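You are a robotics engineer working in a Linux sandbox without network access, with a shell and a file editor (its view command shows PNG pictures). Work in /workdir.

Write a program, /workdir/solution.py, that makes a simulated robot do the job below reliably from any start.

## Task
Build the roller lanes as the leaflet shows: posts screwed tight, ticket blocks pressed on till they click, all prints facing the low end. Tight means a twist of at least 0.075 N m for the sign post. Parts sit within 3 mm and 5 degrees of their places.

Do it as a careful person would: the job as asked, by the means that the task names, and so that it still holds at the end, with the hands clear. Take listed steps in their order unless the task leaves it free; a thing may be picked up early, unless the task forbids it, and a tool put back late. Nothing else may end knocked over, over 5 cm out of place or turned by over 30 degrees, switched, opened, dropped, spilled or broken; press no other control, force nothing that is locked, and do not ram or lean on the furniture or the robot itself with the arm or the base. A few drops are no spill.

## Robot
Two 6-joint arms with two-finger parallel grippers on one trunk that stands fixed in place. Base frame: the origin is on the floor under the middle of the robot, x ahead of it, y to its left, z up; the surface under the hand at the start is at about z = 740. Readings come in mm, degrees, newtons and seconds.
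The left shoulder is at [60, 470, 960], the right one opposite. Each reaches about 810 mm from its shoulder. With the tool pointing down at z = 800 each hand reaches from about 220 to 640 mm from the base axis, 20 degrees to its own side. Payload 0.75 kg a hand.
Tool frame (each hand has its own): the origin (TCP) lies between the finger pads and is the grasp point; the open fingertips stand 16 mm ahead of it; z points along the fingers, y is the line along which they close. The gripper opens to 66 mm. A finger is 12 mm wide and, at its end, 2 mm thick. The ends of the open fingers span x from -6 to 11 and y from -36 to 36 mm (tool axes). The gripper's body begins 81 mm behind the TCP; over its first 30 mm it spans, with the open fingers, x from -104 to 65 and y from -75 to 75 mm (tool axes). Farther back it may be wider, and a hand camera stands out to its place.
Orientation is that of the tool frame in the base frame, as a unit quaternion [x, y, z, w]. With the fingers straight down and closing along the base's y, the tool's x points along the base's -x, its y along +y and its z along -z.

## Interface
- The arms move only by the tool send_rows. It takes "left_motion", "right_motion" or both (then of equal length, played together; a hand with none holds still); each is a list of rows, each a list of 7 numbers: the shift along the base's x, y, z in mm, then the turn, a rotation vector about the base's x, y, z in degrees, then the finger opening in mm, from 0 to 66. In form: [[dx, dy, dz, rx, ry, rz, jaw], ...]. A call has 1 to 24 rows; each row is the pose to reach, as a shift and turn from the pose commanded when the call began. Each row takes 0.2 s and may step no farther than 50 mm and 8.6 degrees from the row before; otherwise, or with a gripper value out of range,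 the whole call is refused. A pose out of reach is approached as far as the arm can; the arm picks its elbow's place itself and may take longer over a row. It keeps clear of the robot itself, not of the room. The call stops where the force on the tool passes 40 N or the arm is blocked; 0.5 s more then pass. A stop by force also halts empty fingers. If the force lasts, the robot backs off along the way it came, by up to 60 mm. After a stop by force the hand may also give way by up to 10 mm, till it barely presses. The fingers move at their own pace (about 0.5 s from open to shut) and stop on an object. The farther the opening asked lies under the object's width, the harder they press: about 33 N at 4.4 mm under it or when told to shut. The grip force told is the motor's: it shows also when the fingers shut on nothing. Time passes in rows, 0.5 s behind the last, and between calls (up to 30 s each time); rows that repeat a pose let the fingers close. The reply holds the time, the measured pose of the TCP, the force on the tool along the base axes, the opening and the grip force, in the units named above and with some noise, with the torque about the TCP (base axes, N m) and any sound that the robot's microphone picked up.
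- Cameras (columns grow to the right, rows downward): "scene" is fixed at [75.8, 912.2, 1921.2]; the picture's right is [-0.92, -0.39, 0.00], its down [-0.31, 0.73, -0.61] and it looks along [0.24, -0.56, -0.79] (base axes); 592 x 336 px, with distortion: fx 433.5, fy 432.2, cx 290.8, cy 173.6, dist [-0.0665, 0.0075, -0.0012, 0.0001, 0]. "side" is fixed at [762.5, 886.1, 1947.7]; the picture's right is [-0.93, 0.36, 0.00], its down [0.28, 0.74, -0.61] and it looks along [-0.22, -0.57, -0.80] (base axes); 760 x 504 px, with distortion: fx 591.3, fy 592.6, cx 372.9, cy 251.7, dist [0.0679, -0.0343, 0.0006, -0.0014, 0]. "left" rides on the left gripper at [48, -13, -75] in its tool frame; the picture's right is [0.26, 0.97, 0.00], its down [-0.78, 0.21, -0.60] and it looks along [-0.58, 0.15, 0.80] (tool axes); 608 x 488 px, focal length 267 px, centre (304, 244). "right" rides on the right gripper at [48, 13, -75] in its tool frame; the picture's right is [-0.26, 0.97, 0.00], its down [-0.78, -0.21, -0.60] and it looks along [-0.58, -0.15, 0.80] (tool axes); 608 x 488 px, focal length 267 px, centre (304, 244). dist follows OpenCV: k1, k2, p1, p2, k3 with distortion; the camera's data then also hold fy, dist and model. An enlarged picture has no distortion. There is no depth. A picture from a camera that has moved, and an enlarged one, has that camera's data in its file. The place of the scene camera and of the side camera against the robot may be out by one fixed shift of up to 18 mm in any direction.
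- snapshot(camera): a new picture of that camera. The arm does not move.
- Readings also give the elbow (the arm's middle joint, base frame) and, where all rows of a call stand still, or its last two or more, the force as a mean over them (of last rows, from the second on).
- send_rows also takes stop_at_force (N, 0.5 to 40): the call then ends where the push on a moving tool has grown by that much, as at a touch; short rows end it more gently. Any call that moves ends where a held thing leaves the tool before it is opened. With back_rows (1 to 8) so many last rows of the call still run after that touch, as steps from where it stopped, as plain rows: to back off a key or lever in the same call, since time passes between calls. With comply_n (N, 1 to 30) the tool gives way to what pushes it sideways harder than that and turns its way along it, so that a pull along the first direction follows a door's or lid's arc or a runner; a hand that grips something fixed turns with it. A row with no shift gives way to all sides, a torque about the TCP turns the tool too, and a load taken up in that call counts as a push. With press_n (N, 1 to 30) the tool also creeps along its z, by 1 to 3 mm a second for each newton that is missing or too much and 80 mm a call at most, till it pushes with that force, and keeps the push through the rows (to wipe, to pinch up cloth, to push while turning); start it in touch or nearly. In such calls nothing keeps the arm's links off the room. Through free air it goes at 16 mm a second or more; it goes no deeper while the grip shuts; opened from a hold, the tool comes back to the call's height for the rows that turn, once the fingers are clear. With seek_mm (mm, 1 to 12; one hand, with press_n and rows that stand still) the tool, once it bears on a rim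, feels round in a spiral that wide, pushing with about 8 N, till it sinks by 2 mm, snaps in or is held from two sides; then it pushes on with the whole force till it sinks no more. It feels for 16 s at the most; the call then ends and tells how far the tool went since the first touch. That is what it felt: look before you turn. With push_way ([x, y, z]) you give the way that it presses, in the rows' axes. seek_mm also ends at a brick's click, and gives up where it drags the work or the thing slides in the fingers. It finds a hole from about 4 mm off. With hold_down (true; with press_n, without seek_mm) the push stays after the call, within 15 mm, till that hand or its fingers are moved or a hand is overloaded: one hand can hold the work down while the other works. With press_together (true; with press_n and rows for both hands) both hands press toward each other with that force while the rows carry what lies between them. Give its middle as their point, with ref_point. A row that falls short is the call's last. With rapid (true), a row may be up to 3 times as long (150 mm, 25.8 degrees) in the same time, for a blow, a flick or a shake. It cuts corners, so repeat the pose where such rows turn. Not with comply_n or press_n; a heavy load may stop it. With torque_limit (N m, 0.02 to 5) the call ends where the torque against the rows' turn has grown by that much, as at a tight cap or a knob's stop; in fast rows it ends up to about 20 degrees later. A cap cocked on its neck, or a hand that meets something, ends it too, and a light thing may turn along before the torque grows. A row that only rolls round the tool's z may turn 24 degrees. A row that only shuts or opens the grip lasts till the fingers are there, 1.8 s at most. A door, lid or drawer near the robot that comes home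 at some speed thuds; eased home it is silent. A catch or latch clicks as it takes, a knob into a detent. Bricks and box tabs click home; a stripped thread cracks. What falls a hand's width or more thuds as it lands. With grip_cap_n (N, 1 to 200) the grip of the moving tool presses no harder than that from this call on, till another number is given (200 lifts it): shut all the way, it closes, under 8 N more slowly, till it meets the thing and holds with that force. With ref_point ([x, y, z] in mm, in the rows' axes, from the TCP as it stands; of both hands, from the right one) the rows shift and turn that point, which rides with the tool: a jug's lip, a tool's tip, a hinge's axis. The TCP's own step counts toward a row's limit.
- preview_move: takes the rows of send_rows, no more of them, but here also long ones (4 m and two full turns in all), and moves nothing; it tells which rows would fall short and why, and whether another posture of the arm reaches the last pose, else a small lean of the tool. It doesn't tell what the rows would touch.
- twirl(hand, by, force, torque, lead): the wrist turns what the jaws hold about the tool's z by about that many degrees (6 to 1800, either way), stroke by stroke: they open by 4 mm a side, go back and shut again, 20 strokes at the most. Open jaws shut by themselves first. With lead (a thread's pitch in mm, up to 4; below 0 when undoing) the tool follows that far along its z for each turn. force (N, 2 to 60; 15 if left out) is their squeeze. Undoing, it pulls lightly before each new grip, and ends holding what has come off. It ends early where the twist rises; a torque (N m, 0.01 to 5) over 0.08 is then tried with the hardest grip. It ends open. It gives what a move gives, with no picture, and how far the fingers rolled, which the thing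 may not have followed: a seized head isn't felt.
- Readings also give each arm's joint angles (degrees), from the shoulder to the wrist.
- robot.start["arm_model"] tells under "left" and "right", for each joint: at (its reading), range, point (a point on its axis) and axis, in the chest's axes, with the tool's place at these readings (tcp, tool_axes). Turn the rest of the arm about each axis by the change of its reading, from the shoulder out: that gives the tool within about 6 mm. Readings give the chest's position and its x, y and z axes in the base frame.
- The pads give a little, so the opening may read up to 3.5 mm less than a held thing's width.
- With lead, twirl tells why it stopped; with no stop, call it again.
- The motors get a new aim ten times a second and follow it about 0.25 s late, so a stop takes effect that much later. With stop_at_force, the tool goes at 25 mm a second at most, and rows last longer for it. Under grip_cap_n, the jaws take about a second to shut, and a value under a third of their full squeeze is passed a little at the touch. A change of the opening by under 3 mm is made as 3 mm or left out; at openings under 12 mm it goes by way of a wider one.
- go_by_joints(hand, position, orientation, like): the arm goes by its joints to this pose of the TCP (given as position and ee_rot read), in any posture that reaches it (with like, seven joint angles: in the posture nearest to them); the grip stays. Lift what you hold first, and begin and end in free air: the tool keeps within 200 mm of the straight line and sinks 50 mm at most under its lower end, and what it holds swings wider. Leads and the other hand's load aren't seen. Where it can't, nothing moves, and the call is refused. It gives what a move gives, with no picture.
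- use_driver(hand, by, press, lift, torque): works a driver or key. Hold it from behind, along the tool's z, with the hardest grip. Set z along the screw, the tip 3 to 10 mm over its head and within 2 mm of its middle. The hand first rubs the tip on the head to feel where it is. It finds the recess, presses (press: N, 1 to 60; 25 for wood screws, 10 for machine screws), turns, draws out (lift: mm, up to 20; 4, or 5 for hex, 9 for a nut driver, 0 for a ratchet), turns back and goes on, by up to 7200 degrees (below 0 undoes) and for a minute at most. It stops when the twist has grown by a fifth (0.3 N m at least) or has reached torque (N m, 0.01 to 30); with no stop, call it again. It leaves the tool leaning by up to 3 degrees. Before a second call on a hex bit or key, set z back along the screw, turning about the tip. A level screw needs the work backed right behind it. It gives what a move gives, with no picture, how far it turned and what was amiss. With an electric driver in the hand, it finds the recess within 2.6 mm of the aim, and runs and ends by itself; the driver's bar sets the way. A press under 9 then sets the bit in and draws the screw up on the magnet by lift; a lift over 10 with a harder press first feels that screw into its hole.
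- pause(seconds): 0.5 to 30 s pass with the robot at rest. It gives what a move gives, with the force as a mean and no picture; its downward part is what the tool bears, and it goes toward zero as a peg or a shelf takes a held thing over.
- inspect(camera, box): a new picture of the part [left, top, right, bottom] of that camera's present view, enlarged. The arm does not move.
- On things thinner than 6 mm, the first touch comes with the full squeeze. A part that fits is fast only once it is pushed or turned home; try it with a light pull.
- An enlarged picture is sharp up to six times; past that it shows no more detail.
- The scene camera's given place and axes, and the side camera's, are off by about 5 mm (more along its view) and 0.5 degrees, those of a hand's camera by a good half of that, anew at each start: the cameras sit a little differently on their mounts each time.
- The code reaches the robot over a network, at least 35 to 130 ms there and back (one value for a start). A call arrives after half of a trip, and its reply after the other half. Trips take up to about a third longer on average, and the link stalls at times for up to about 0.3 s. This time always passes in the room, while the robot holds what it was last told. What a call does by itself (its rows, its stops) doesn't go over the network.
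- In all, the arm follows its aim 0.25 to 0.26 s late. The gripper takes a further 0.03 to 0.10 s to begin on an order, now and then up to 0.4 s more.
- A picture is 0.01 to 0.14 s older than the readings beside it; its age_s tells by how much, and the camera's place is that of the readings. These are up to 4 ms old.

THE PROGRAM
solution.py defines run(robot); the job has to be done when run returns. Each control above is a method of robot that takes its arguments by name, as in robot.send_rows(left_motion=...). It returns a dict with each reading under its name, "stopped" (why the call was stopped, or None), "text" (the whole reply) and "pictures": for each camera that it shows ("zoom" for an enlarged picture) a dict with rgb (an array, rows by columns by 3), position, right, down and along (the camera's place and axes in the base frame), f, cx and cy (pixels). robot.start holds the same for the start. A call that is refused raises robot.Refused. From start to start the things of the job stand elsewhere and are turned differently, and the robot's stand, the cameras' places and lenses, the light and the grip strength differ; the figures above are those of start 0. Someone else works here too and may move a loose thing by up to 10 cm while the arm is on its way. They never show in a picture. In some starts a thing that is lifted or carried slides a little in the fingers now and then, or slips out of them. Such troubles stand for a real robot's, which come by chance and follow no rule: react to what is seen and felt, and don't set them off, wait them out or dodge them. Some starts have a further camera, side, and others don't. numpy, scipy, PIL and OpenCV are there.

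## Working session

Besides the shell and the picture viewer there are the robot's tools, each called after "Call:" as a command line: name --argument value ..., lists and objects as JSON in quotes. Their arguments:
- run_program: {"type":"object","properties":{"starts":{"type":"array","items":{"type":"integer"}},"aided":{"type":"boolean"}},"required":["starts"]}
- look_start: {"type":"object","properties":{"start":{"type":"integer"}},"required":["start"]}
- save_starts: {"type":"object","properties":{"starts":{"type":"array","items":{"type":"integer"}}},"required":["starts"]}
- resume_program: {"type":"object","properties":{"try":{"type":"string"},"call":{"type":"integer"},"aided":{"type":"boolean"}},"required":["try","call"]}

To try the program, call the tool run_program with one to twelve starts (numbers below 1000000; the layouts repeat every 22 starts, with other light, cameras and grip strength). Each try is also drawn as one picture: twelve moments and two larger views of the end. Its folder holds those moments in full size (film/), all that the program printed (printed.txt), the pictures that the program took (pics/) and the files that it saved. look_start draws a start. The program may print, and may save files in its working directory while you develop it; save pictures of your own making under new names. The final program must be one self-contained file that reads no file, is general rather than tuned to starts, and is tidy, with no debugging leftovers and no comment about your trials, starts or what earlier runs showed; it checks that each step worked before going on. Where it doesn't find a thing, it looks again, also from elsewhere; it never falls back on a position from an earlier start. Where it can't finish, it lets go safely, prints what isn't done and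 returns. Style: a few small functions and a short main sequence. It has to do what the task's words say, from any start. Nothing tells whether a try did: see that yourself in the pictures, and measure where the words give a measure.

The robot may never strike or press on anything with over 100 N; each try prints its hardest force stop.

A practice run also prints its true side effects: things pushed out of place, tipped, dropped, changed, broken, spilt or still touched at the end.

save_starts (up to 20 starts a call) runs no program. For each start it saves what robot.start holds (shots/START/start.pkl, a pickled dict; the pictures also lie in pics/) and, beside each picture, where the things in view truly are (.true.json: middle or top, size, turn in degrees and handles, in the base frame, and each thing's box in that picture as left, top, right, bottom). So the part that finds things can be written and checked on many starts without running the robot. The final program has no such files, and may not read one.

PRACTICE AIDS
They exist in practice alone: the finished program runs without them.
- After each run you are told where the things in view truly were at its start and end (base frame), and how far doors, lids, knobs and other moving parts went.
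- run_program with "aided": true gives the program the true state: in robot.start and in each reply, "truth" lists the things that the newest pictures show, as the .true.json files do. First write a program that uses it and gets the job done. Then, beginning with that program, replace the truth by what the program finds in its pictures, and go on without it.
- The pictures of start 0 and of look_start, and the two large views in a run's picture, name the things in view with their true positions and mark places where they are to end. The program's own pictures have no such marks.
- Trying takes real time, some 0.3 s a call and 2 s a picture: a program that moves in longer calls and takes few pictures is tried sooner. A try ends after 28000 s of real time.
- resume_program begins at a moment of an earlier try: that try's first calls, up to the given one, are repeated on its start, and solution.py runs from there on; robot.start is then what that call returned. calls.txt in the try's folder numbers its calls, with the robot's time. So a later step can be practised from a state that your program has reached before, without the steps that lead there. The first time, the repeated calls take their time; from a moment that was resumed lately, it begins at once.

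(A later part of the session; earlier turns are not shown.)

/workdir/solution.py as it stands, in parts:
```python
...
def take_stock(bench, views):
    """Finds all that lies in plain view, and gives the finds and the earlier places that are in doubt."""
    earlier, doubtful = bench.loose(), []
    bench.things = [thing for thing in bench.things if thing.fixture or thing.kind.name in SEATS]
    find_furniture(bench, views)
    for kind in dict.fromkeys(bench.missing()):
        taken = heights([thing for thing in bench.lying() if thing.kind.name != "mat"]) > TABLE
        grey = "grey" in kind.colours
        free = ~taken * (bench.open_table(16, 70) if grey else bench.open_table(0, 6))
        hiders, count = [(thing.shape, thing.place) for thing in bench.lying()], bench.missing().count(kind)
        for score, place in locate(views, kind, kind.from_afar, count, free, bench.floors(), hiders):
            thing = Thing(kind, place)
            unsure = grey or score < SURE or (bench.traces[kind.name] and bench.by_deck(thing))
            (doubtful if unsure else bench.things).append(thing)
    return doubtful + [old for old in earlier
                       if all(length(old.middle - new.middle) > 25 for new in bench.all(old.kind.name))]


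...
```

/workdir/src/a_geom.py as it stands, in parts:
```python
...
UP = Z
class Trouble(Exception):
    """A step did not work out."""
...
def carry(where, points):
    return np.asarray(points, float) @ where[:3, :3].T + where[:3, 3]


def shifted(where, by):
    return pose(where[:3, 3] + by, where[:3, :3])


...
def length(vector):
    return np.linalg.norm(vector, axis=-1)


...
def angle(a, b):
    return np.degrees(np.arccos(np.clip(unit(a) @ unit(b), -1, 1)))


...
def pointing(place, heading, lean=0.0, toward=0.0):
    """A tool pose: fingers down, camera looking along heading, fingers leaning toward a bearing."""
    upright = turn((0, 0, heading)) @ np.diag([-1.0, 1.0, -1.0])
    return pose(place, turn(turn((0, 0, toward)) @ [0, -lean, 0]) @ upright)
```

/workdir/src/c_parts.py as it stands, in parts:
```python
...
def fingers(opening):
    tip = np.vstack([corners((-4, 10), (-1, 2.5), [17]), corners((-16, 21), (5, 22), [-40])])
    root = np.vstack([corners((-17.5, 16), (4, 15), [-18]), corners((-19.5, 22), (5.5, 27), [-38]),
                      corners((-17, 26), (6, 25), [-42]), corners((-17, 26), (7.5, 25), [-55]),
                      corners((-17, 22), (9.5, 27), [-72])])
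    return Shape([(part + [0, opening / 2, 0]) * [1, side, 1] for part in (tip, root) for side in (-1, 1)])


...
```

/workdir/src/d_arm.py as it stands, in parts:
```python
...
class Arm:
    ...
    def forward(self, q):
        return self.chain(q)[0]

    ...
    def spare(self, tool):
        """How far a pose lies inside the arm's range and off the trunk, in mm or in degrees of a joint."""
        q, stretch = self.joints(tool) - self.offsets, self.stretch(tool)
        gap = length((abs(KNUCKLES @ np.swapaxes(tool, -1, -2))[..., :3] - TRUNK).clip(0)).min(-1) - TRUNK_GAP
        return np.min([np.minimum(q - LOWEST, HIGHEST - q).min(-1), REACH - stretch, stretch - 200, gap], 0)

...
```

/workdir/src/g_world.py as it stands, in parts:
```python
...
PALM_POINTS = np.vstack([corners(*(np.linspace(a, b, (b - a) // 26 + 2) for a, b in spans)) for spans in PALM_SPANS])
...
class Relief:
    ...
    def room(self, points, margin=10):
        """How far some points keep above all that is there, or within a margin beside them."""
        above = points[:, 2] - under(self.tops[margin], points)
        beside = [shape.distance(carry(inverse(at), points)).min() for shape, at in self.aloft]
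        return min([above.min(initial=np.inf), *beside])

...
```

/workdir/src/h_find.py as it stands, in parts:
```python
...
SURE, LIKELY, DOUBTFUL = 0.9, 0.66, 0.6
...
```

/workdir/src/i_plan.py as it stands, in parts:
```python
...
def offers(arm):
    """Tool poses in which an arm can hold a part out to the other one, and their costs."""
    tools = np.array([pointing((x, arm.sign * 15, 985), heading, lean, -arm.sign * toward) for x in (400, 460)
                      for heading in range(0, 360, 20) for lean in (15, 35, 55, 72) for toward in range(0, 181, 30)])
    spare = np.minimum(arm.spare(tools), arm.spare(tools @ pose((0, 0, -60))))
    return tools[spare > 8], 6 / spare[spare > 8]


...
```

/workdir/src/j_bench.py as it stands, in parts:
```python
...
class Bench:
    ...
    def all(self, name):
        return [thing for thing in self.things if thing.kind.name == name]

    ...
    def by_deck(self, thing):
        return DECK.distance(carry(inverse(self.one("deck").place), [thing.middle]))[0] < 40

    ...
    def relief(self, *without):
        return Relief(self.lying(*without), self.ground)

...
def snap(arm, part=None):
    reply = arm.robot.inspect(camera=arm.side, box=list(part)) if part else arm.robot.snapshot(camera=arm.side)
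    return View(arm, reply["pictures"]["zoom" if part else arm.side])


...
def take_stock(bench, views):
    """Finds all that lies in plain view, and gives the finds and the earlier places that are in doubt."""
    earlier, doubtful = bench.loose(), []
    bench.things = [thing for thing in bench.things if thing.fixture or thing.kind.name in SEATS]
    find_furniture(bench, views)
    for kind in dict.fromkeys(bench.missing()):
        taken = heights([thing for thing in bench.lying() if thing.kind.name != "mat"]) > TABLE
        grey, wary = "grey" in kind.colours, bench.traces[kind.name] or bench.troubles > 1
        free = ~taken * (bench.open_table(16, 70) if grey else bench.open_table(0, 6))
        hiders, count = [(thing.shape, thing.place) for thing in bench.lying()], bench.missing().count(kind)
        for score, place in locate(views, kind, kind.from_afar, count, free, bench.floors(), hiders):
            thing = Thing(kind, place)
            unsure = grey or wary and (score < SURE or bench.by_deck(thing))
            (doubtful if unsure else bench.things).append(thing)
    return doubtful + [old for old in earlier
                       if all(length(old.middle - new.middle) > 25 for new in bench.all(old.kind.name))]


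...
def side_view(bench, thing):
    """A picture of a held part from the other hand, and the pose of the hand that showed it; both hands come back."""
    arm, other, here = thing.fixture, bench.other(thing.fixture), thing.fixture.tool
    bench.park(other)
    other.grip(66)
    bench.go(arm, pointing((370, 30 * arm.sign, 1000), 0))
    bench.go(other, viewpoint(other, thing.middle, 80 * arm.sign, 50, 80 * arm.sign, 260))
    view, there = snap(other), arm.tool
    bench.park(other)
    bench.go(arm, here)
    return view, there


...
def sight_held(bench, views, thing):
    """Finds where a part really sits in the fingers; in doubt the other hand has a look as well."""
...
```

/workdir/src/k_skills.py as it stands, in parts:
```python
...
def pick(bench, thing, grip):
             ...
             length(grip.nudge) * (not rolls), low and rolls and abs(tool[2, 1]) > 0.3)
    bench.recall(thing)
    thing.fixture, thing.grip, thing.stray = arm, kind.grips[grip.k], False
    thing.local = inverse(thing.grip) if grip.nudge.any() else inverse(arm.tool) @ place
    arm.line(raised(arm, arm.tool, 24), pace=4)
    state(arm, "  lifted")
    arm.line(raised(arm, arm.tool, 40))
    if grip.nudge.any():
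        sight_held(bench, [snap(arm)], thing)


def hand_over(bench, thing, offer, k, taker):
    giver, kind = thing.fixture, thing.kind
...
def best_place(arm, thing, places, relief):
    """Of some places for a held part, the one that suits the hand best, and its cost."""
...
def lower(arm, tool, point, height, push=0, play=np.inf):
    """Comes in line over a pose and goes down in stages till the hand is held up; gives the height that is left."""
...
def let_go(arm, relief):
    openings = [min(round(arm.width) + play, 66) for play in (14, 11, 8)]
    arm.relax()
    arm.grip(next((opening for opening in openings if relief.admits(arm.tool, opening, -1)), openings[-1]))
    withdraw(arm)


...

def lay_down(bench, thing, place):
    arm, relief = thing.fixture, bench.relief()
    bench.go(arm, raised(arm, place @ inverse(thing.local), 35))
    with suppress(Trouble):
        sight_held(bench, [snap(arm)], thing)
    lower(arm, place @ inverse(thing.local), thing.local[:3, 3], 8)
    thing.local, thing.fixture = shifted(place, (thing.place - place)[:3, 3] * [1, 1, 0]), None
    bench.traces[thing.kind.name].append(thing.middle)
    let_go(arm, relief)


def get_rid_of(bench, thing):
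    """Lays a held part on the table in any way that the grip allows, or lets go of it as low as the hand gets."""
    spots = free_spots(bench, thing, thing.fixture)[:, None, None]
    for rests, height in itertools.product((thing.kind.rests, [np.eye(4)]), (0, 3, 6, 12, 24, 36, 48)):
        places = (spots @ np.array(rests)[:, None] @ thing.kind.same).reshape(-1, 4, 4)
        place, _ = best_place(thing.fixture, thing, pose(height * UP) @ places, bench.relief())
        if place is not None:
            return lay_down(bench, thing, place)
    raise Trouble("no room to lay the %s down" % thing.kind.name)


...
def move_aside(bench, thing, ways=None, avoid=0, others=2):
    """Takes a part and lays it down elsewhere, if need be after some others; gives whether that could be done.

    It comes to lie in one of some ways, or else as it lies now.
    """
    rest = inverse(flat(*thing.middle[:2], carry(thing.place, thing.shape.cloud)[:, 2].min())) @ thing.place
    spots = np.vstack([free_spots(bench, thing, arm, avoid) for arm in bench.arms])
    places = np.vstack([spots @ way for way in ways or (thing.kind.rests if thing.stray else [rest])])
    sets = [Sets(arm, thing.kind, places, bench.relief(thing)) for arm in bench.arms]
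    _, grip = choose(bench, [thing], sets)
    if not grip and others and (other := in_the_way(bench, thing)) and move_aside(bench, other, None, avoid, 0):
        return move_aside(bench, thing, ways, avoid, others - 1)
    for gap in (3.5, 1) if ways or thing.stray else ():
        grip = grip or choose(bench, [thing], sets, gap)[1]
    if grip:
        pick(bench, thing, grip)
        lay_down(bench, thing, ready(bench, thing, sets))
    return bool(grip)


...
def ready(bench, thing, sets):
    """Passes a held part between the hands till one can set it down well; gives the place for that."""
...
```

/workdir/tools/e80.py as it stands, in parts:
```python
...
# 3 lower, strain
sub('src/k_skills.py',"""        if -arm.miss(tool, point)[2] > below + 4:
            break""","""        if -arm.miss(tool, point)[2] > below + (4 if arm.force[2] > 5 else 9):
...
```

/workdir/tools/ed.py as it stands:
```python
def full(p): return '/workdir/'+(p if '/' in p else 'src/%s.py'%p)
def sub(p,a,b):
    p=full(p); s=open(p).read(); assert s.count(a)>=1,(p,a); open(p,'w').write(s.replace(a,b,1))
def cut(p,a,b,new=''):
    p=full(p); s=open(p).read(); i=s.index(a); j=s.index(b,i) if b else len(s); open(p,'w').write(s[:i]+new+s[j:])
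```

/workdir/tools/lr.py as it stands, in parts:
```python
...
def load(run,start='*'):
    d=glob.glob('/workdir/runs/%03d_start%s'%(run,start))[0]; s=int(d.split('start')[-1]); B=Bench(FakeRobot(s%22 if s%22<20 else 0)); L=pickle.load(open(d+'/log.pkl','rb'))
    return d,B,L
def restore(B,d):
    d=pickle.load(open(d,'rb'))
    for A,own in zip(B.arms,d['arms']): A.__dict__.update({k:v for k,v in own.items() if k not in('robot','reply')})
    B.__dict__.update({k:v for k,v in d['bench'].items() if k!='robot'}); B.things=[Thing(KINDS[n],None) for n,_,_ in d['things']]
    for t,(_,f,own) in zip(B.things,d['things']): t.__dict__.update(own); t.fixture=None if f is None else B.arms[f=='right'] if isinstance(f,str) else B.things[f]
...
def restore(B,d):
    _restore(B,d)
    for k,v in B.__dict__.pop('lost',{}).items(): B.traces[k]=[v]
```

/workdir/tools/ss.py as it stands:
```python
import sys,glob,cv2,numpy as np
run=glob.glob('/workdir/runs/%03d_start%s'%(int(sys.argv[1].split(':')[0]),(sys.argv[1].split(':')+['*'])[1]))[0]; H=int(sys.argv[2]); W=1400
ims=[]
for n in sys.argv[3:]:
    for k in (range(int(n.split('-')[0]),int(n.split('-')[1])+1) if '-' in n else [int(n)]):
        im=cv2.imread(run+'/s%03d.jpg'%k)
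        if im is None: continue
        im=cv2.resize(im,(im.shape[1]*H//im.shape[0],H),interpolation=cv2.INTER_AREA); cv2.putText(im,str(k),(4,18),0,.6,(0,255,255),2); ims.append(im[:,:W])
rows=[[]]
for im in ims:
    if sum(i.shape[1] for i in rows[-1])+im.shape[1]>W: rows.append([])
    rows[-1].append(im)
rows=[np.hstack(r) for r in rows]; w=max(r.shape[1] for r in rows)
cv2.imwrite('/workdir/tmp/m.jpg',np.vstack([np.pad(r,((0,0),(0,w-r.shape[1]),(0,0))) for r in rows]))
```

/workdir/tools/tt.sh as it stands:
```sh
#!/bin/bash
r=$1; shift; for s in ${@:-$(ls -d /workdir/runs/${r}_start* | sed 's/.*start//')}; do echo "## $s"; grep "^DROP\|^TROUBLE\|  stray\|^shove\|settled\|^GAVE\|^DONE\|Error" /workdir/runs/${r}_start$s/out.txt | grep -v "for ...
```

```bash
cd /workdir/tools; python3 - <<'E'
from ed import *
sub('i_plan','for x in (400, 460)','for x in (430, 480)')
sub('j_bench','pointing((370, 30 * arm.sign, 1000), 0)','pointing((420, 30 * arm.sign, 1000), 0)')
E
./tt.sh 052 148 150 151; ls ../runs/052_start148/stray* ../runs/052_start150/stray* ../runs/052_start151/stray* | sed 's/.*start//' | tr '\n' ' '
```

```text
## 148
DROP post [565 75 859] deck [-48 125 98]|DROP roller [453 166 855] deck [-147 18 94]| stray roller 0.81 [470 146 754 ] [ 0.07 0.1 0.02 0.02 0.81 0.79 -1.94]|T the left arm was stopped: stopped in row 5 (left hand): the held thing left the tool| stray roller 0.88 [472 145 751] [ 0.07 -0.04 0. 0.85 0.82 0.88 -0.16]| settled [-0.44 0.64 1.83] 25| settled [-0.77 0.18 -0. ] 26|T the roller lay badly |DROP stop [380 18 917] deck [ -5.11 -63 156]| stray stop 0.49 [330 61 801] [ 0.18 -0.01 0.35 0.49 0.48]|T no stop is to be found | stray stop 0.75 [338 53 816] [0.08 0.08 0.41 0.75 0.18]|T something is in the way to the stop | stray stop 0.66 [373 -47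 801 ] [0.26 0.26 0.29 0.56 0.66]| stray stop 0.38 [366 43 809] [ 0.22 0.28 0.29 0.36 0.38 -0.87]| stray stop 0.60 [356 43 798] [ 0.21 0.26 0.31 0.6 -0.65]|T the fingers missed the stop | stray stop 0.58 [372 -50 796] [ 0.15 -0.08 0.28 0.47 0.58]| stray stop 0.69 [373 -44 795] [ 0.22 -0.1 0.34 0.69 0.17 0.6 ]|T the stop is not where it was |GAVE UP|
## 150
DROP rail [413 -98 825 ] deck [-95 -1.2 64 ]| stray rail 0.88 [413 -98 800 ] [-0.07 -0.07 -0.01 0.86 0.88 -1.62]| settled [-2.08 1.17 0.89] 23|DROP yellow block [321 1.23 985] deck [ 3.27 89 224]| stray yellow block 0.70 [776 59 770] [0.41 0.7 0.63 0.67]| stray yellow block 0.66 [782 56 770] [0.22 0.57 0.66]|T no yellow block is to be found | stray yellow block 0.99 [281 -0.07 775] [0.25 0.69 0.59 0.99]|T the yellow block lay badly |T the yellow block lay badly |T the yellow block lay badly |GAVE UP|
## 151
 stray roller 0.90 [491 314 757] [-0. -0.16 -0.08 -0.05 -0.14 -0.23 -0.01 -0.06 0.88 0.75 0.73 0.75 0.9 ]| stray roller 0.87 [490 315 758] [ 0.06 0.18 0.18 0.05 -0.18 -0.18 -0.07 -0.09 0.86 0.81 0.78 0.84 0.87 -2.04]| stray roller 0.77 [317 265 752] [-0.07 -0.12 0.01 -0.1 -0.19 -0.19 -0.05 -0.05 -2.02 0.75 0.74 0.77 0.75]| stray roller 0.76 [344 295 752] [ 0. -0.17 -0.05 -0.04 -0.19 -0.19 -0.06 -0.05 -2.07 0.76 0.76 0.46]|T the left arm was stopped: stopped in row 9 (left hand): the force on the tool passed its limit at 42 N (the | stray roller 0.91 [455 7.38 753] [ 0.06 0.21 0.03 0.03 -0.21 -0.23 -0.05 0.05 0.91 0.73 0.79 0.83 0.81 0.73]| stray roller 0.78 [318 265 751] [ 0.05 0.27 0.04 0.1 -0.03 -0.23 -0.05 -0.02 0.72 0.75 -2.07 0.78 0.74]| stray roller 0.73 [345 296 751] [ 0.15 0.32 -0.01 0.26 -0.15 -0.22 -0.06 -0.06 0.69 -2.11 -2.11 0.73]|DROP post [570 -91 942] deck [-40 113 181]| stray roller 0.90 [454 7.04 753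] [ 0.07 0.28 0.08 0.04 -0.1 0.1 -0.06 -0.14 0.9 0.75 0.69 0.86 0.77]| stray roller 0.80 [317 264 753] [ 0.11 0.29 0.11 0.04 -0.22 -0.01 -0.05 -0.07 0.77 0.64 -2.05 0.8 ]| stray post 0.44 [430 -13 772] [ 0.12 -0.1 0.22 -2.09 0.44 -0.03]|T no post is to be found | stray roller 0.88 [454 7.24 752] [-0.05 -0.05 0.06 0.06 -0.19 -0.13 -0.09 -0.04 0.83 0.88]| stray post 0.47 [438 -16 769 ] [ 0.07 -0.06 0.2 -1.59 0.47 0.42]| stray post 0.26 [581 -88 824] [ 0.1 -0.08 0.26 -2.07 -1.9 -2.35]|T no post is to be found | stray roller 0.87 [456 7.62 752] [-0.09 0.15 0.1 0.16 -0.17 -0.11 -0.08 -0.1 0.86 0.72 0.78 0.67 0.77 0.87 0.| stray roller 0.75 [317 265 752] [-0.03 0.03 0.09 0.14 -0.14 -0.03 -0.03 -0.08 0.68 0.75 0.7 0.74 -2.09 0.16]| stray roller 0.70 [345 296 751] [-0.13 0.11 0.09 0.13 -0.13 0.05 -0.06 -0.02 0.69 0.7 -2.04 -2.07 0.12 0.53]| stray post 0.47 [430 -13 770 ] [-0.07 -0.14 0.28 -2.22 0.47 0.38]| stray post 0.25 [ 527 -515 815] [ 0.25 -0.17 0.25 -1.98 -2.37 -0.47]|T no post is to be found | stray roller 0.88 [455 6.8 753] [ 0.12 0.13 0.09 0.09 -0.08 -0.22 -0.01 0. 0.88 0.74 0.82 0.83 0.73 0.74]| stray roller 0.80 [317 265 752] [ 0.02 0.07 0.08 0.04 -0.11 -0.16 -0.08 -0.06 0.78 0.8 -2.11 0.72 0.71]| stray roller 0.77 [345 296 751] [ 0.19 0.28 0.13 0.1 -0.05 -0.21 -0.05 -0.02 0.77 -2.07 -2.16 0.73]| stray post 0.59 [437 -19 770 ] [ 0.04 -0.12 0.23 -1.9 0.59 0.46]| stray post 0.52 [587 -86 822] [ 0.2 -0.09 0.52 -1.14 -0.23 0.31 0.17]| stray post 0.33 [582 -88 820] [ 0.05 -0.1 0.33 -1.09 -1.81 0.1 ]|T no post is to be found |GAVE UP|
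148/stray082.pkl 148/stray091.pkl 148/stray140.pkl 148/stray143.pkl 148/stray147.pkl 148/stray148.pkl 148/stray149.pkl 148/stray153.pkl 148/stray154.pkl 150/stray040.pkl 150/stray094.pkl 150/stray095.pkl 150/stray098.pkl 151/stray001.pkl 151/stray002.pkl 151/stray003.pkl 151/stray004.pkl 151/stray014.pkl 151/stray015.pkl 151/stray016.pkl 151/stray032.pkl 151/stray033.pkl 151/stray034.pkl 151/stray037.pkl 151/stray038.pkl 151/stray039.pkl 151/stray042.pkl 151/stray043.pkl 151/stray044.pkl 151/stray045.pkl 151/stray046.pkl 151/stray049.pkl 151/stray050.pkl 151/stray051.pkl 151/stray052.pkl 151/stray053.pkl 151/stray054.pkl 
```

```bash
cd /workdir; cat src/d_arm.py
```

```text
# ---------------------------------------------------------------- arms

SHOULDER, ELBOW, FOREARM, HAND = np.array([60.0, 470.0, 960.0]), np.array([59.55, 0.0, 300.0]), 300.0, 199.7
FRICTION = np.array([0.18, 1.1, 0.45, 0.15, 0.22, 0.2])
SOFTNESS = np.array([0.38, 0.38, 0.15, 0.9, 0.3, 0.9])
JOINT_PACE = np.array([8, 2.5, 4, 15, 15, 15])
LOWEST, HIGHEST = np.array([-60, -60, 14, -115, 14, -172]), np.array([140, 71.5, 170, 115, 123, 172])
REACH = 603.0
KNUCKLES = np.array([(-100, 0, -100, 1), (60, 0, -90, 1), (0, 70, -95, 1), (0, -70, -95, 1), (0, 0, -200, 1)])
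TRUNK, TRUNK_GAP = np.array([-14, 116, 715]), 247


def spin(axis, degrees):
    c, s = np.cos(np.radians(degrees)), np.sin(np.radians(degrees))
    return np.array([[c, 0, s], [0, 1, 0], [-s, 0, c]] if axis == "y" else [[c, -s, 0], [s, c, 0], [0, 0, 1]])


class Arm:
    """One arm: its kinematics, its calibration and moves that allow for sag and friction."""

    def __init__(self, robot, side):
        self.robot, self.side = robot, side
        self.sign = 1 if side == "left" else -1
        self.shoulder = SHOULDER * (1, self.sign, 1)
        self.home = pointing((330, 470 * self.sign, 1060), 0)
        self.offsets, self.mount_error, self.mounts, self.mishaps = np.zeros(6), np.zeros(6), [], []
        self.band, self.slack = FRICTION.copy(), np.array([0, -0.6, 0, 0, 0, 0.0])
        self.take(robot.start)
        self.aim = self.read + self.sag(self.read) + self.band * self.slack
        self.jaw, self.wood, self.snapped = 66.0, None, False

    def chain(self, q):
        """The tool's pose, the joints' axes and points on them."""
        base = spin("z", -self.sign * q[0])
        elbow = self.shoulder + base @ spin("y", q[1]) @ ELBOW
        fore = base @ spin("y", q[1] + q[2])
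        wrist = elbow + FOREARM * fore[:, 2]
        hand = fore @ spin("z", -self.sign * q[3]) @ spin("y", q[4])
        tool = pose(wrist + HAND * hand[:, 2], hand @ spin("z", -self.sign * q[5]))
        axes = [-self.sign * UP, base[:, 1], base[:, 1], -self.sign * fore[:, 2], hand[:, 1], -self.sign * hand[:, 2]]
        return tool, np.array(axes), np.array([self.shoulder, self.shoulder, elbow, wrist, wrist, wrist])

    def forward(self, q):
        return self.chain(q)[0]

    def jacobian(self, q):
        tool, axes, points = self.chain(q)
        return np.vstack([np.radians(np.cross(axes, tool[:3, 3] - points).T), axes.T])

    def stretch(self, tool):
        return length(tool[..., :3, 3] - HAND * tool[..., :3, 2] - self.shoulder)

    def joints(self, tool):
        x, y, z = (tool[..., :3, 3] - HAND * tool[..., :3, 2] - self.shoulder).T
        upper, kink = length(ELBOW), np.arctan2(ELBOW[0], ELBOW[2])
        bend = np.arccos(np.clip((x * x + y * y + z * z - upper ** 2 - FOREARM ** 2) / (2 * upper * FOREARM), -1, 1))
        lift = np.arctan2(np.hypot(x, y), z) - np.arctan2(FOREARM * np.sin(bend), upper + FOREARM * np.cos(bend))
        bearing = np.arctan2(y, x)
        rest = Rotation.from_euler("YZ", -np.stack([lift + bend, bearing], -1)).as_matrix() @ tool[..., :3, :3]
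        twist, roll = np.arctan2(rest[..., 1, 2], rest[..., 0, 2]), np.arctan2(rest[..., 2, 1], -rest[..., 2, 0])
        tilt, way = np.arccos(np.clip(rest[..., 2, 2], -1, 1)), -self.sign
        return np.degrees(np.stack([way * bearing, lift - kink, bend + kink, way * twist, tilt, way * roll], -1))

    def spare(self, tool):
        """How far a pose lies inside the arm's range and off the trunk, in mm or in degrees of a joint."""
        q, stretch = self.joints(tool) - self.offsets, self.stretch(tool)
        gap = length((abs(KNUCKLES @ np.swapaxes(tool, -1, -2))[..., :3] - TRUNK).clip(0)).min(-1) - TRUNK_GAP
        return np.min([np.minimum(q - LOWEST, HIGHEST - q).min(-1), REACH - stretch, stretch - 200, gap], 0)

    def sag(self, q):
        _, _, points = self.chain(q)
        elbow, wrist = length(points[2:4, :2] - self.shoulder[:2])
        return np.array([0, -0.0028 * wrist - 0.0002 * elbow, -0.001 * (wrist - elbow), 0, 0, 0])

    def take(self, reply):
        self.reply, self.width = reply, reply[self.side + "_width"]
        self.force = np.array(reply[self.side + "_force"])
        q = np.delete(reply[self.side + "_joint angles"], 2)
        told = pose(reply[self.side + "_position"], Rotation.from_quat(reply[self.side + "_ee_rot"]).as_matrix())
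        model, weight = self.forward(q), np.repeat([10.0, 14.0], 3)
        miss = np.r_[told[:3, 3] - model[:3, 3], turn_of(told @ inverse(model))]
        jac = self.jacobian(q) * weight[:, None]
        self.read = q + np.linalg.solve(jac.T @ jac + np.eye(6) / 0.04 ** 2, jac.T @ (miss * weight))

    @property
    def tool(self):
        return self.forward(self.read + self.offsets)

    place = tool

    @property
    def lens(self):
        """The camera's pose in the tool frame."""
        told = np.mean(self.mounts[:12], axis=0)
        return stepped(pose(told[:3], told[3:]), self.mount_error)

    def rows(self, aims):
        """Takes as many joint aims off a list as one call can play, and gives their rows."""
        start = last = self.forward(self.aim)
        rows = []
        while aims and len(rows) < 22:
            self.aim = aims.pop(0)
            goal = self.forward(self.aim)
            parts = int(max(length(goal[:3, 3] - last[:3, 3]) / 48, length(turn_of(goal @ inverse(last))) / 8.3)) + 1
            for row in (between(last, goal, (k + 1) / parts) for k in range(parts)):
                rows.append(np.r_[row[:3, 3] - start[:3, 3], turn_of(row @ inverse(start)), self.jaw].tolist())
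            last = goal
        return rows

    def heed(self, reply):
        self.take(reply)
        self.snapped |= "snap" in reply["text"]
        if reply["stopped"]:
            self.slack = np.zeros(6)
            self.aim = self.read + self.sag(self.read)
            raise Trouble("the %s arm was stopped: %s" % (self.side, reply["stopped"]))

    def send(self, aims):
        aims = list(aims)
        while aims:
            self.heed(self.robot.send_rows(**{self.side + "_motion": self.rows(aims)}))

    def effort(self, q, force, point):
        """How far the joints' aims must lead for the hand to push with a force at a point of the tool."""
        tool, axes, points = self.chain(q)
        return SOFTNESS * (np.cross(axes, carry(tool, point) - points) @ force) / 1000

    def aims(self, path, push=None, point=(0, 0, 0)):
        """The aims that lead the arm along true joint angles, pushing with a force if one is given."""
        last, aims = self.read, []
        for q in path:
            q = q - self.offsets
            self.slack = np.clip(self.slack + (q - last) / 0.06, -1, 1)
            aims.append(q + self.sag(q) + self.band * self.slack + (0 if push is None else self.effort(q, push, point)))
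            last = q
        return aims

    def follow(self, path, push=None, point=(0, 0, 0)):
        """Follows true joint angles; in free air the end reading corrects the account of the aim."""
        before = self.read
        self.send(self.aims(path, push, point))
        if push is None:
            loose = np.clip((self.aim - self.read - self.sag(self.read)) / self.band, -1, 1)
            self.slack = np.where((abs(self.read - before) > 0.12) & (abs(self.slack) > 0.99), self.slack, loose)
            self.aim = self.read + self.sag(self.read) + self.band * self.slack

    def line(self, goal, pace=25.0, push=None, point=(0, 0, 0)):
        start = self.tool
        rows = max(length(goal[:3, 3] - start[:3, 3]) / pace, length(turn_of(goal @ inverse(start))) / 6,
                   *abs(self.joints(goal) - self.joints(start)) / JOINT_PACE)
        self.follow([self.joints(between(start, goal, s)) for s in eased(rows)], push, point)

    def swing(self, *goals, pace=35.0):
        """Goes through some poses, straight in its joints."""
        start, path = self.read + self.offsets, []
        for end in map(self.joints, goals):
            marks = [self.forward(q) for q in np.linspace(start, end, 6)]
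            rows = sum(max(length(b[:3, 3] - a[:3, 3]) / pace, length(turn_of(b @ inverse(a))) / 7.5)
                       for a, b in zip(marks, marks[1:]))
            path += [start + s * (end - start) for s in eased(max(rows, *abs(end - start) / JOINT_PACE))]
            start = end
        self.follow(path)

    def miss(self, goal, point=(0, 0, 0)):
        return carry(goal, point) - carry(self.tool, point)

    def approach(self, goal, point=(0, 0, 0), within=0.5, tries=8, way=-UP):
        """Comes to a pose one way with all joints' play taken up, anew till a point of the tool is in line."""
        q = self.joints(goal)
        run = q - self.joints(shifted(goal, -9 * way))
        ways = np.where(run < 0, -1, 1)
        run = ways * np.maximum(abs(run), [0.5, 0.5, 0.8, 1, 1, 1])
        aim = q - self.offsets + self.sag(q)
        for n in range(tries):
            self.send([aim - share * run + self.band * ways * (1 if share < 1 else -1)
                       for share in (1, 1, 0.7, 0.4, 0.15, 0)])
            self.slack = 1.0 * ways
            miss = self.miss(goal, point)
            if length(np.cross(miss, way)) < within * (1 + n / 10) and abs(miss @ way) < 1.5:
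                break
            aim = aim + (q - self.offsets - self.read) / (n + 1.5)

    def advance(self, start, goal, pace):
        """Goes on from one pose to the next with the lead that the aim has now."""
        path = np.array([between(start, goal, s) for s in eased(length((goal - start)[:3, 3]) / pace)])
        self.send(self.aim + self.joints(path) - self.joints(start))

    def press(self, force, point=(0, 0, 0)):
        """Pushes with about this force from where the hand stands."""
        lead = self.effort(self.read, force, point)
        aim = self.read + self.sag(self.read) + lead + self.band * np.clip(lead / 0.2, -1, 1)
        self.send(np.linspace(self.aim, aim, 5)[1:])

    def relax(self):
        self.slack = np.zeros(6)
        self.send(np.linspace(self.aim, self.read + self.sag(self.read), 3)[1:])

    def grip(self, jaw):
        if jaw != self.jaw:
            self.jaw = float(np.clip(jaw, 0, 66))
            self.send([self.aim] * (1 if jaw else 2))


def eased(rows):
    """Shares of a move, with a soft start and end."""
    if rows <= 0.3:
        return [1.0]
    count = int(np.ceil(rows)) + 2
    speed = np.minimum(np.minimum(np.arange(1, count + 1) / 2, np.arange(count, 0, -1) / 3), 1)
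    return np.cumsum(speed) / speed.sum()
```

```bash
cd /workdir/tools; python3 sc.py 52:148:140:365:55:795 52:150:98:281:0:775 52:151:34:432:-13:770 52:151:1:330:280:752
```

```text
(no output)
```

View /workdir/tmp/m.jpg

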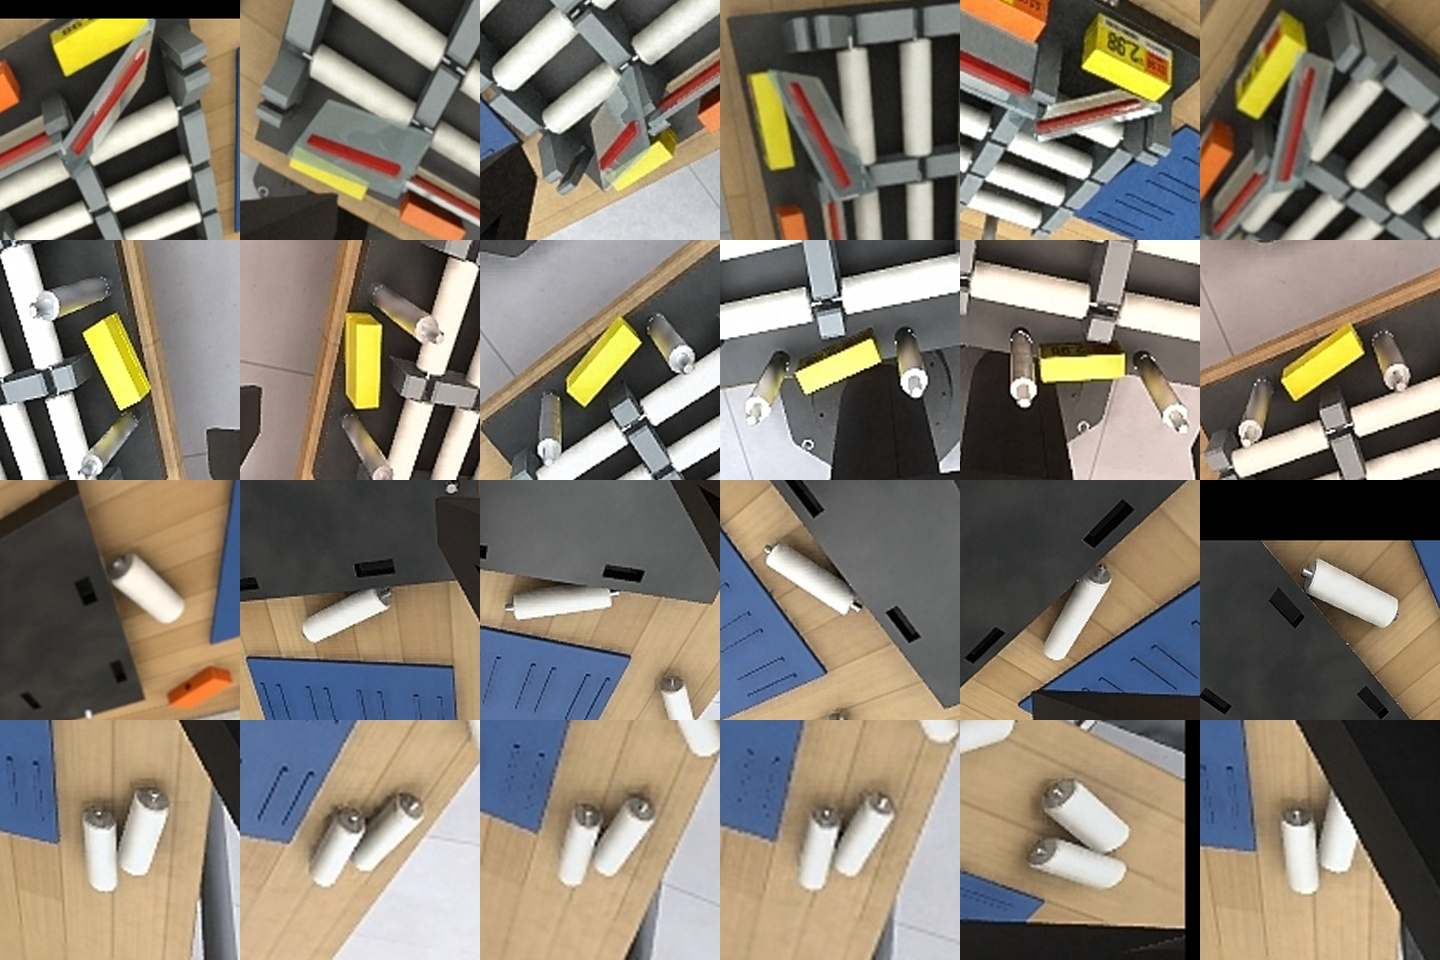

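```bash
cd /workdir; ls runs/052_start151/film; python3 -c "
import cv2,glob
f=sorted(glob.glob('runs/052_start151/film/*'));im=cv2.imread('runs/052_start151/film.png');print(im.shape);h=im.shape[0];cv2.imwrite('tmp/m.jpg',im[int(h*.52):])"; sed -n 141,153p runs/052_start151/out.txt | cut -c1-420
```

```text
00_0s.png
01_50s.png
02_152s.png
03_313s.png
04_537s.png
05_805s.png
06_1172s.png
07_1314s.png
08_1489s.png
09_1832s.png
10_2161s.png
11_2254s.png
(1000, 1280, 3)
plan orange block [653.93  51.65 749.19] 4.9 left [0 0] [  26.99   10.82   16.    -37.89 -104.09  104.09]
  part orange block 0.99 96 [-0.    0.23 -0.14  0.4   0.56 -0.03]
    [s009]
  at grip [ 0.27 -0.35  0.06]
  shut F [-15.9   8.8   4.3] M [-0.13, -0.18, 0.07] w 31.0 26.5  
  lifted F [13.4 -8.8 -4.9] M [-0.13, -0.22, 0.07] w 31.0 27.5  
insert left 1.2
  challenged 0.99
  held orange block 0.99 89 [  1.44   0.23   7.44  -0.02 -27.69  -1.52]
    [s010]
    <220> stops so far: 1, the hardest at 42 N | stopped in row 9 (left hand): the force on the tool passed its limit at 42 N (the readings are from after the stop); the commanded pose is now the measured one
TROUBLE the left arm was stopped: stopped in row 9 (left hand): the force on the tool passed its limit at 42 N (the readings are from after the stop); the commanded pose is now the measured one [('build', 2299), ('make_room', 2228), ('move_aside', 1940), ('lay_down', 1877), ('lower', 1774), ('line', 395), ('follow', 385), ('send', 365), ('heed', 360)]
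    [s011]
```

View /workdir/tmp/m.jpg

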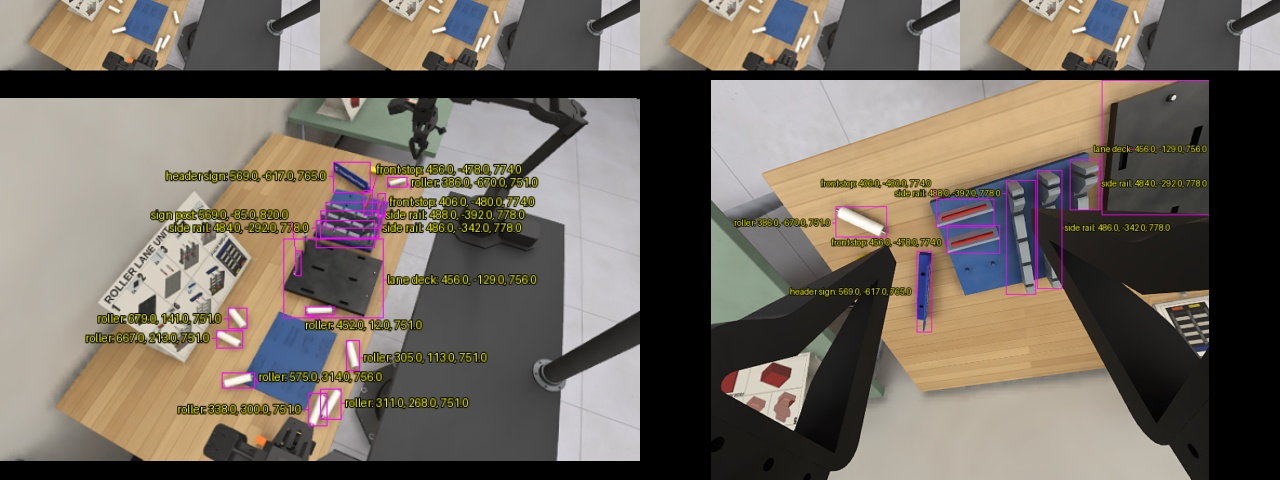

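```bash
cd /workdir/tools; python3 - <<'E'
from lr import *
d,B,L=load(52,151)
restore(B,sorted(glob.glob(d+'/tr*.pkl'))[0]); A=B.arms[0]; R=B.relief()
for e in L:
    if e['kind']=='take' and 214<=e['call']<=222:
        T=A.forward(e['read']+A.offsets); M=A.forward(e['aim']+A.offsets)
        print(e['call'],e['side'],T[:3,3],'lean %.0f'%angle(T[:3,2],-UP),'aim',M[:3,3],'%.0f'%angle(M[:3,2],-UP),e['read'].round(),e['aim'].round(),'spare %.0f'%A.spare(M),'room %.0f %.0f'%(R.room(carry(M,PALM_POINTS)),R.room(carry(M,fingers(31).cloud),2)),e['r']['left_force'])
E
```

```text
214 left [635.57  70.95 759.26] lean 41 aim [637.98  67.36 770.16] 42 [ 31.  66.  47.  22.  32. 143.] [ 31.  65.  47.  22.  32. 143.] spare 6 room 13 15 [-15.9, 8.8, 4.3]
215 left [634.15  71.22 778.07] lean 40 aim [639.77  65.79 815.47] 43 [ 31.  64.  47.  21.  34. 145.] [ 31.  61.  48.  21.  34. 145.] spare 11 room 56 60 [13.4, -8.8, -4.9]
216 left [631.99  71.59 814.84] lean 39 aim [638.59  66.75 852.87] 43 [ 31.  60.  48.  19.  38. 148.] [ 31.  57.  48.  19.  38. 148.] spare 15 room 94 98 [-0.3, 0.8, -4.5]
217 left [447.69 395.34 865.05] lean 41 aim [443.91 397.05 856.07] 40 [ -9.  23. 108.  44.  69.  50.] [ -8.  23. 109.  44.  67.  49.] spare 48 room 111 100 [2.6, -0.1, 3.2]
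218 left [443.74 395.82 803.26] lean 41 aim [440.21 397.6  793.96] 40 [ -9.  31. 110.  48.  62.  42.] [ -8.  32. 111.  47.  60.  41.] spare 40 room 49 38 [3.7, -0.2, 3.2]
220 left [449.49 406.   797.57] lean 66 aim [446.09 405.84 780.44] 68 [-17.  45. 103.  61.  82.  28.] [-17.  48. 102.  61.  82.  22.] spare 23 room -26 30 [0.9, 0.3, 7.2]
```

```bash
cd /workdir/tools; python3 - <<'E'
from ed import *
sub('k_skills','''def lay_down(bench, thing, place):
    arm, relief''','''def lay_down(bench, thing, place):
    """Lays a held part in a place, unless it has turned too far in the fingers; gives whether it did."""
    arm, relief''')
sub('k_skills','''        sight_held(bench, [snap(arm)], thing)
    lower(arm, place''','''        sight_held(bench, [snap(arm)], thing)
    if best_place(arm, thing, shifted(place, 4 * UP)[None], relief)[0] is None:
        return False
    lower(arm, place''')
sub('k_skills','''    bench.traces[thing.kind.name].append(thing.middle)
    let_go(arm, relief)
''','''    bench.traces[thing.kind.name].append(thing.middle)
    let_go(arm, relief)
    return True
''')
sub('k_skills','''        if place is not None:
            return lay_down(bench, thing, place)
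''','''        if place is not None and lay_down(bench, thing, place):
            return
''')
sub('k_skills','''        lay_down(bench, thing, ready(bench, thing, sets))
''','''        if not any(lay_down(bench, thing, ready(bench, thing, sets)) for _ in range(3)):
            raise Trouble("the %s keeps turning in the fingers" % thing.kind.name)
''')
sub('j_bench','''        grey, wary = "grey" in kind.colours, bench.traces[kind.name] or bench.troubles > 1
''','''        grey = "grey" in kind.colours
''')
sub('j_bench','''            unsure = grey or wary and (score < SURE or bench.by_deck(thing))
''','''            new = bench.traces[kind.name] and all(old.stray or length(old.middle - thing.middle) > 9 for old in earlier)
            unsure = grey or (new or bench.troubles > 1) and (score < SURE or bench.by_deck(thing))
''')
sub('j_bench','''                       if all(length(old.middle - new.middle) > 25 for new in bench.all(old.kind.name))]''','''                       if all(length(old.middle - thing.middle) > 25 for thing in bench.all(old.kind.name))]''')
E
grep -n "CENSUS\|stray stop\|hunt stop" ../runs/052_start148/out.txt | tail -24 | cut -c1-200; cat hv.py; python3 ss.py 52:148 400 140 143
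```

```text
863:  CENSUS 16 ['front stop 351,48,804 (deck -35,-92,43) yaw 112 tilt 46 off 18']
865:  CENSUS 16 ['front stop 351,48,804 (deck -35,-92,43) yaw 112 tilt 46 off 18']
874:  CENSUS 16 ['front stop 360,52,805 (deck -39,-83,44) yaw 126 tilt 72 off 88']
899:  hunt stop 1.99 [340.53  60.58 807.51]
901:  hunt stop 0.58 [353.89 -22.74 815.16]
903:  stray stop 0.66 [373.76 -47.59 801.  ] [0.26 0.26 0.29 0.56 0.66]
919:  hunt stop 1.34 [347.56  51.23 812.43]
921:  hunt stop 0.50 [355.67 -50.74 811.56]
923:  stray stop 0.38 [366.01  43.46 809.17] [ 0.22  0.28  0.29  0.36  0.38 -0.87]
944:  hunt stop 1.93 [349.99  54.2  804.39]
946:  hunt stop 0.34 [354.5  -26.48 818.5 ]
948:  stray stop 0.60 [356.51  43.34 798.16] [ 0.21  0.26  0.31  0.6  -0.65]
950:  CENSUS 16 []
952:  CENSUS 16 []
962:  CENSUS 16 ['front stop 371,58,791 (deck -44,-72,30) yaw 158 tilt 99 off 95']
986:  hunt stop 1.87 [351.28  42.53 808.09]
988:  hunt stop 0.51 [354.99 -30.6  822.28]
990:  stray stop 0.58 [372.55 -50.78 796.26] [ 0.15 -0.08  0.28  0.47  0.58]
1006:  hunt stop 1.63 [350.38  54.79 810.45]
1008:  hunt stop 0.53 [388.26  23.11 829.17]
1010:  stray stop 0.69 [373.12 -44.77 795.48] [ 0.22 -0.1   0.34  0.69  0.17  0.6 ]
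1012:  CENSUS 16 ['front stop 371,58,791 (deck -45,-71,30) yaw 158 tilt 99 off 95']
1014:  CENSUS 16 ['front stop 371,58,791 (deck -45,-71,30) yaw 158 tilt 99 off 95']
1022:  CENSUS 16 ['front stop 371,58,791 (deck -45,-71,30) yaw 158 tilt 99 off 95']
from hb import *
rows=[]
G['say']=lambda *a:print(*a,end='',flush=True) if a[0].strip() in('hunt','tint') else None
for a in sys.argv[1:]:
    start,n,seed=map(int,a.split(':')); _,_,name,p=[c for c in CASES if c[:2]==(start,n)][0]
    B,V=prepared(start,n); kind=KINDS[name]; things=B.lying(); hid=[(t.shape,t.place) for t in things]; p=np.array(p,float); G['CHANCE']=np.random.default_rng(seed)
    g=hunt(V,kind,things,B.open_table(0,30)*(length((GRID-p-(20,20,0))[...,:2])<220)); s,place=make_out(V,kind,g,hid)
    near=sorted(V,key=lambda v:len(v.samples(kind.shape,pose(p) if length(place[:3,3]-p)>90 else place,hid)[0]))[-5:]
    print(carry(place,kind.middle),[(v.arm.side[0],'%.2f'%(f:=Fit([v],kind.shape,place,(3,3,3,2,2,2),(5,3,2),hid)).share,f.count) for v in near])
    rows.append(crops(near,p,5,length(kind.shape.cloud-kind.middle).max()+20,260,[(kind.shape,place)],hid))
cv2.imwrite('../tmp/m.jpg',np.vstack(rows))
```

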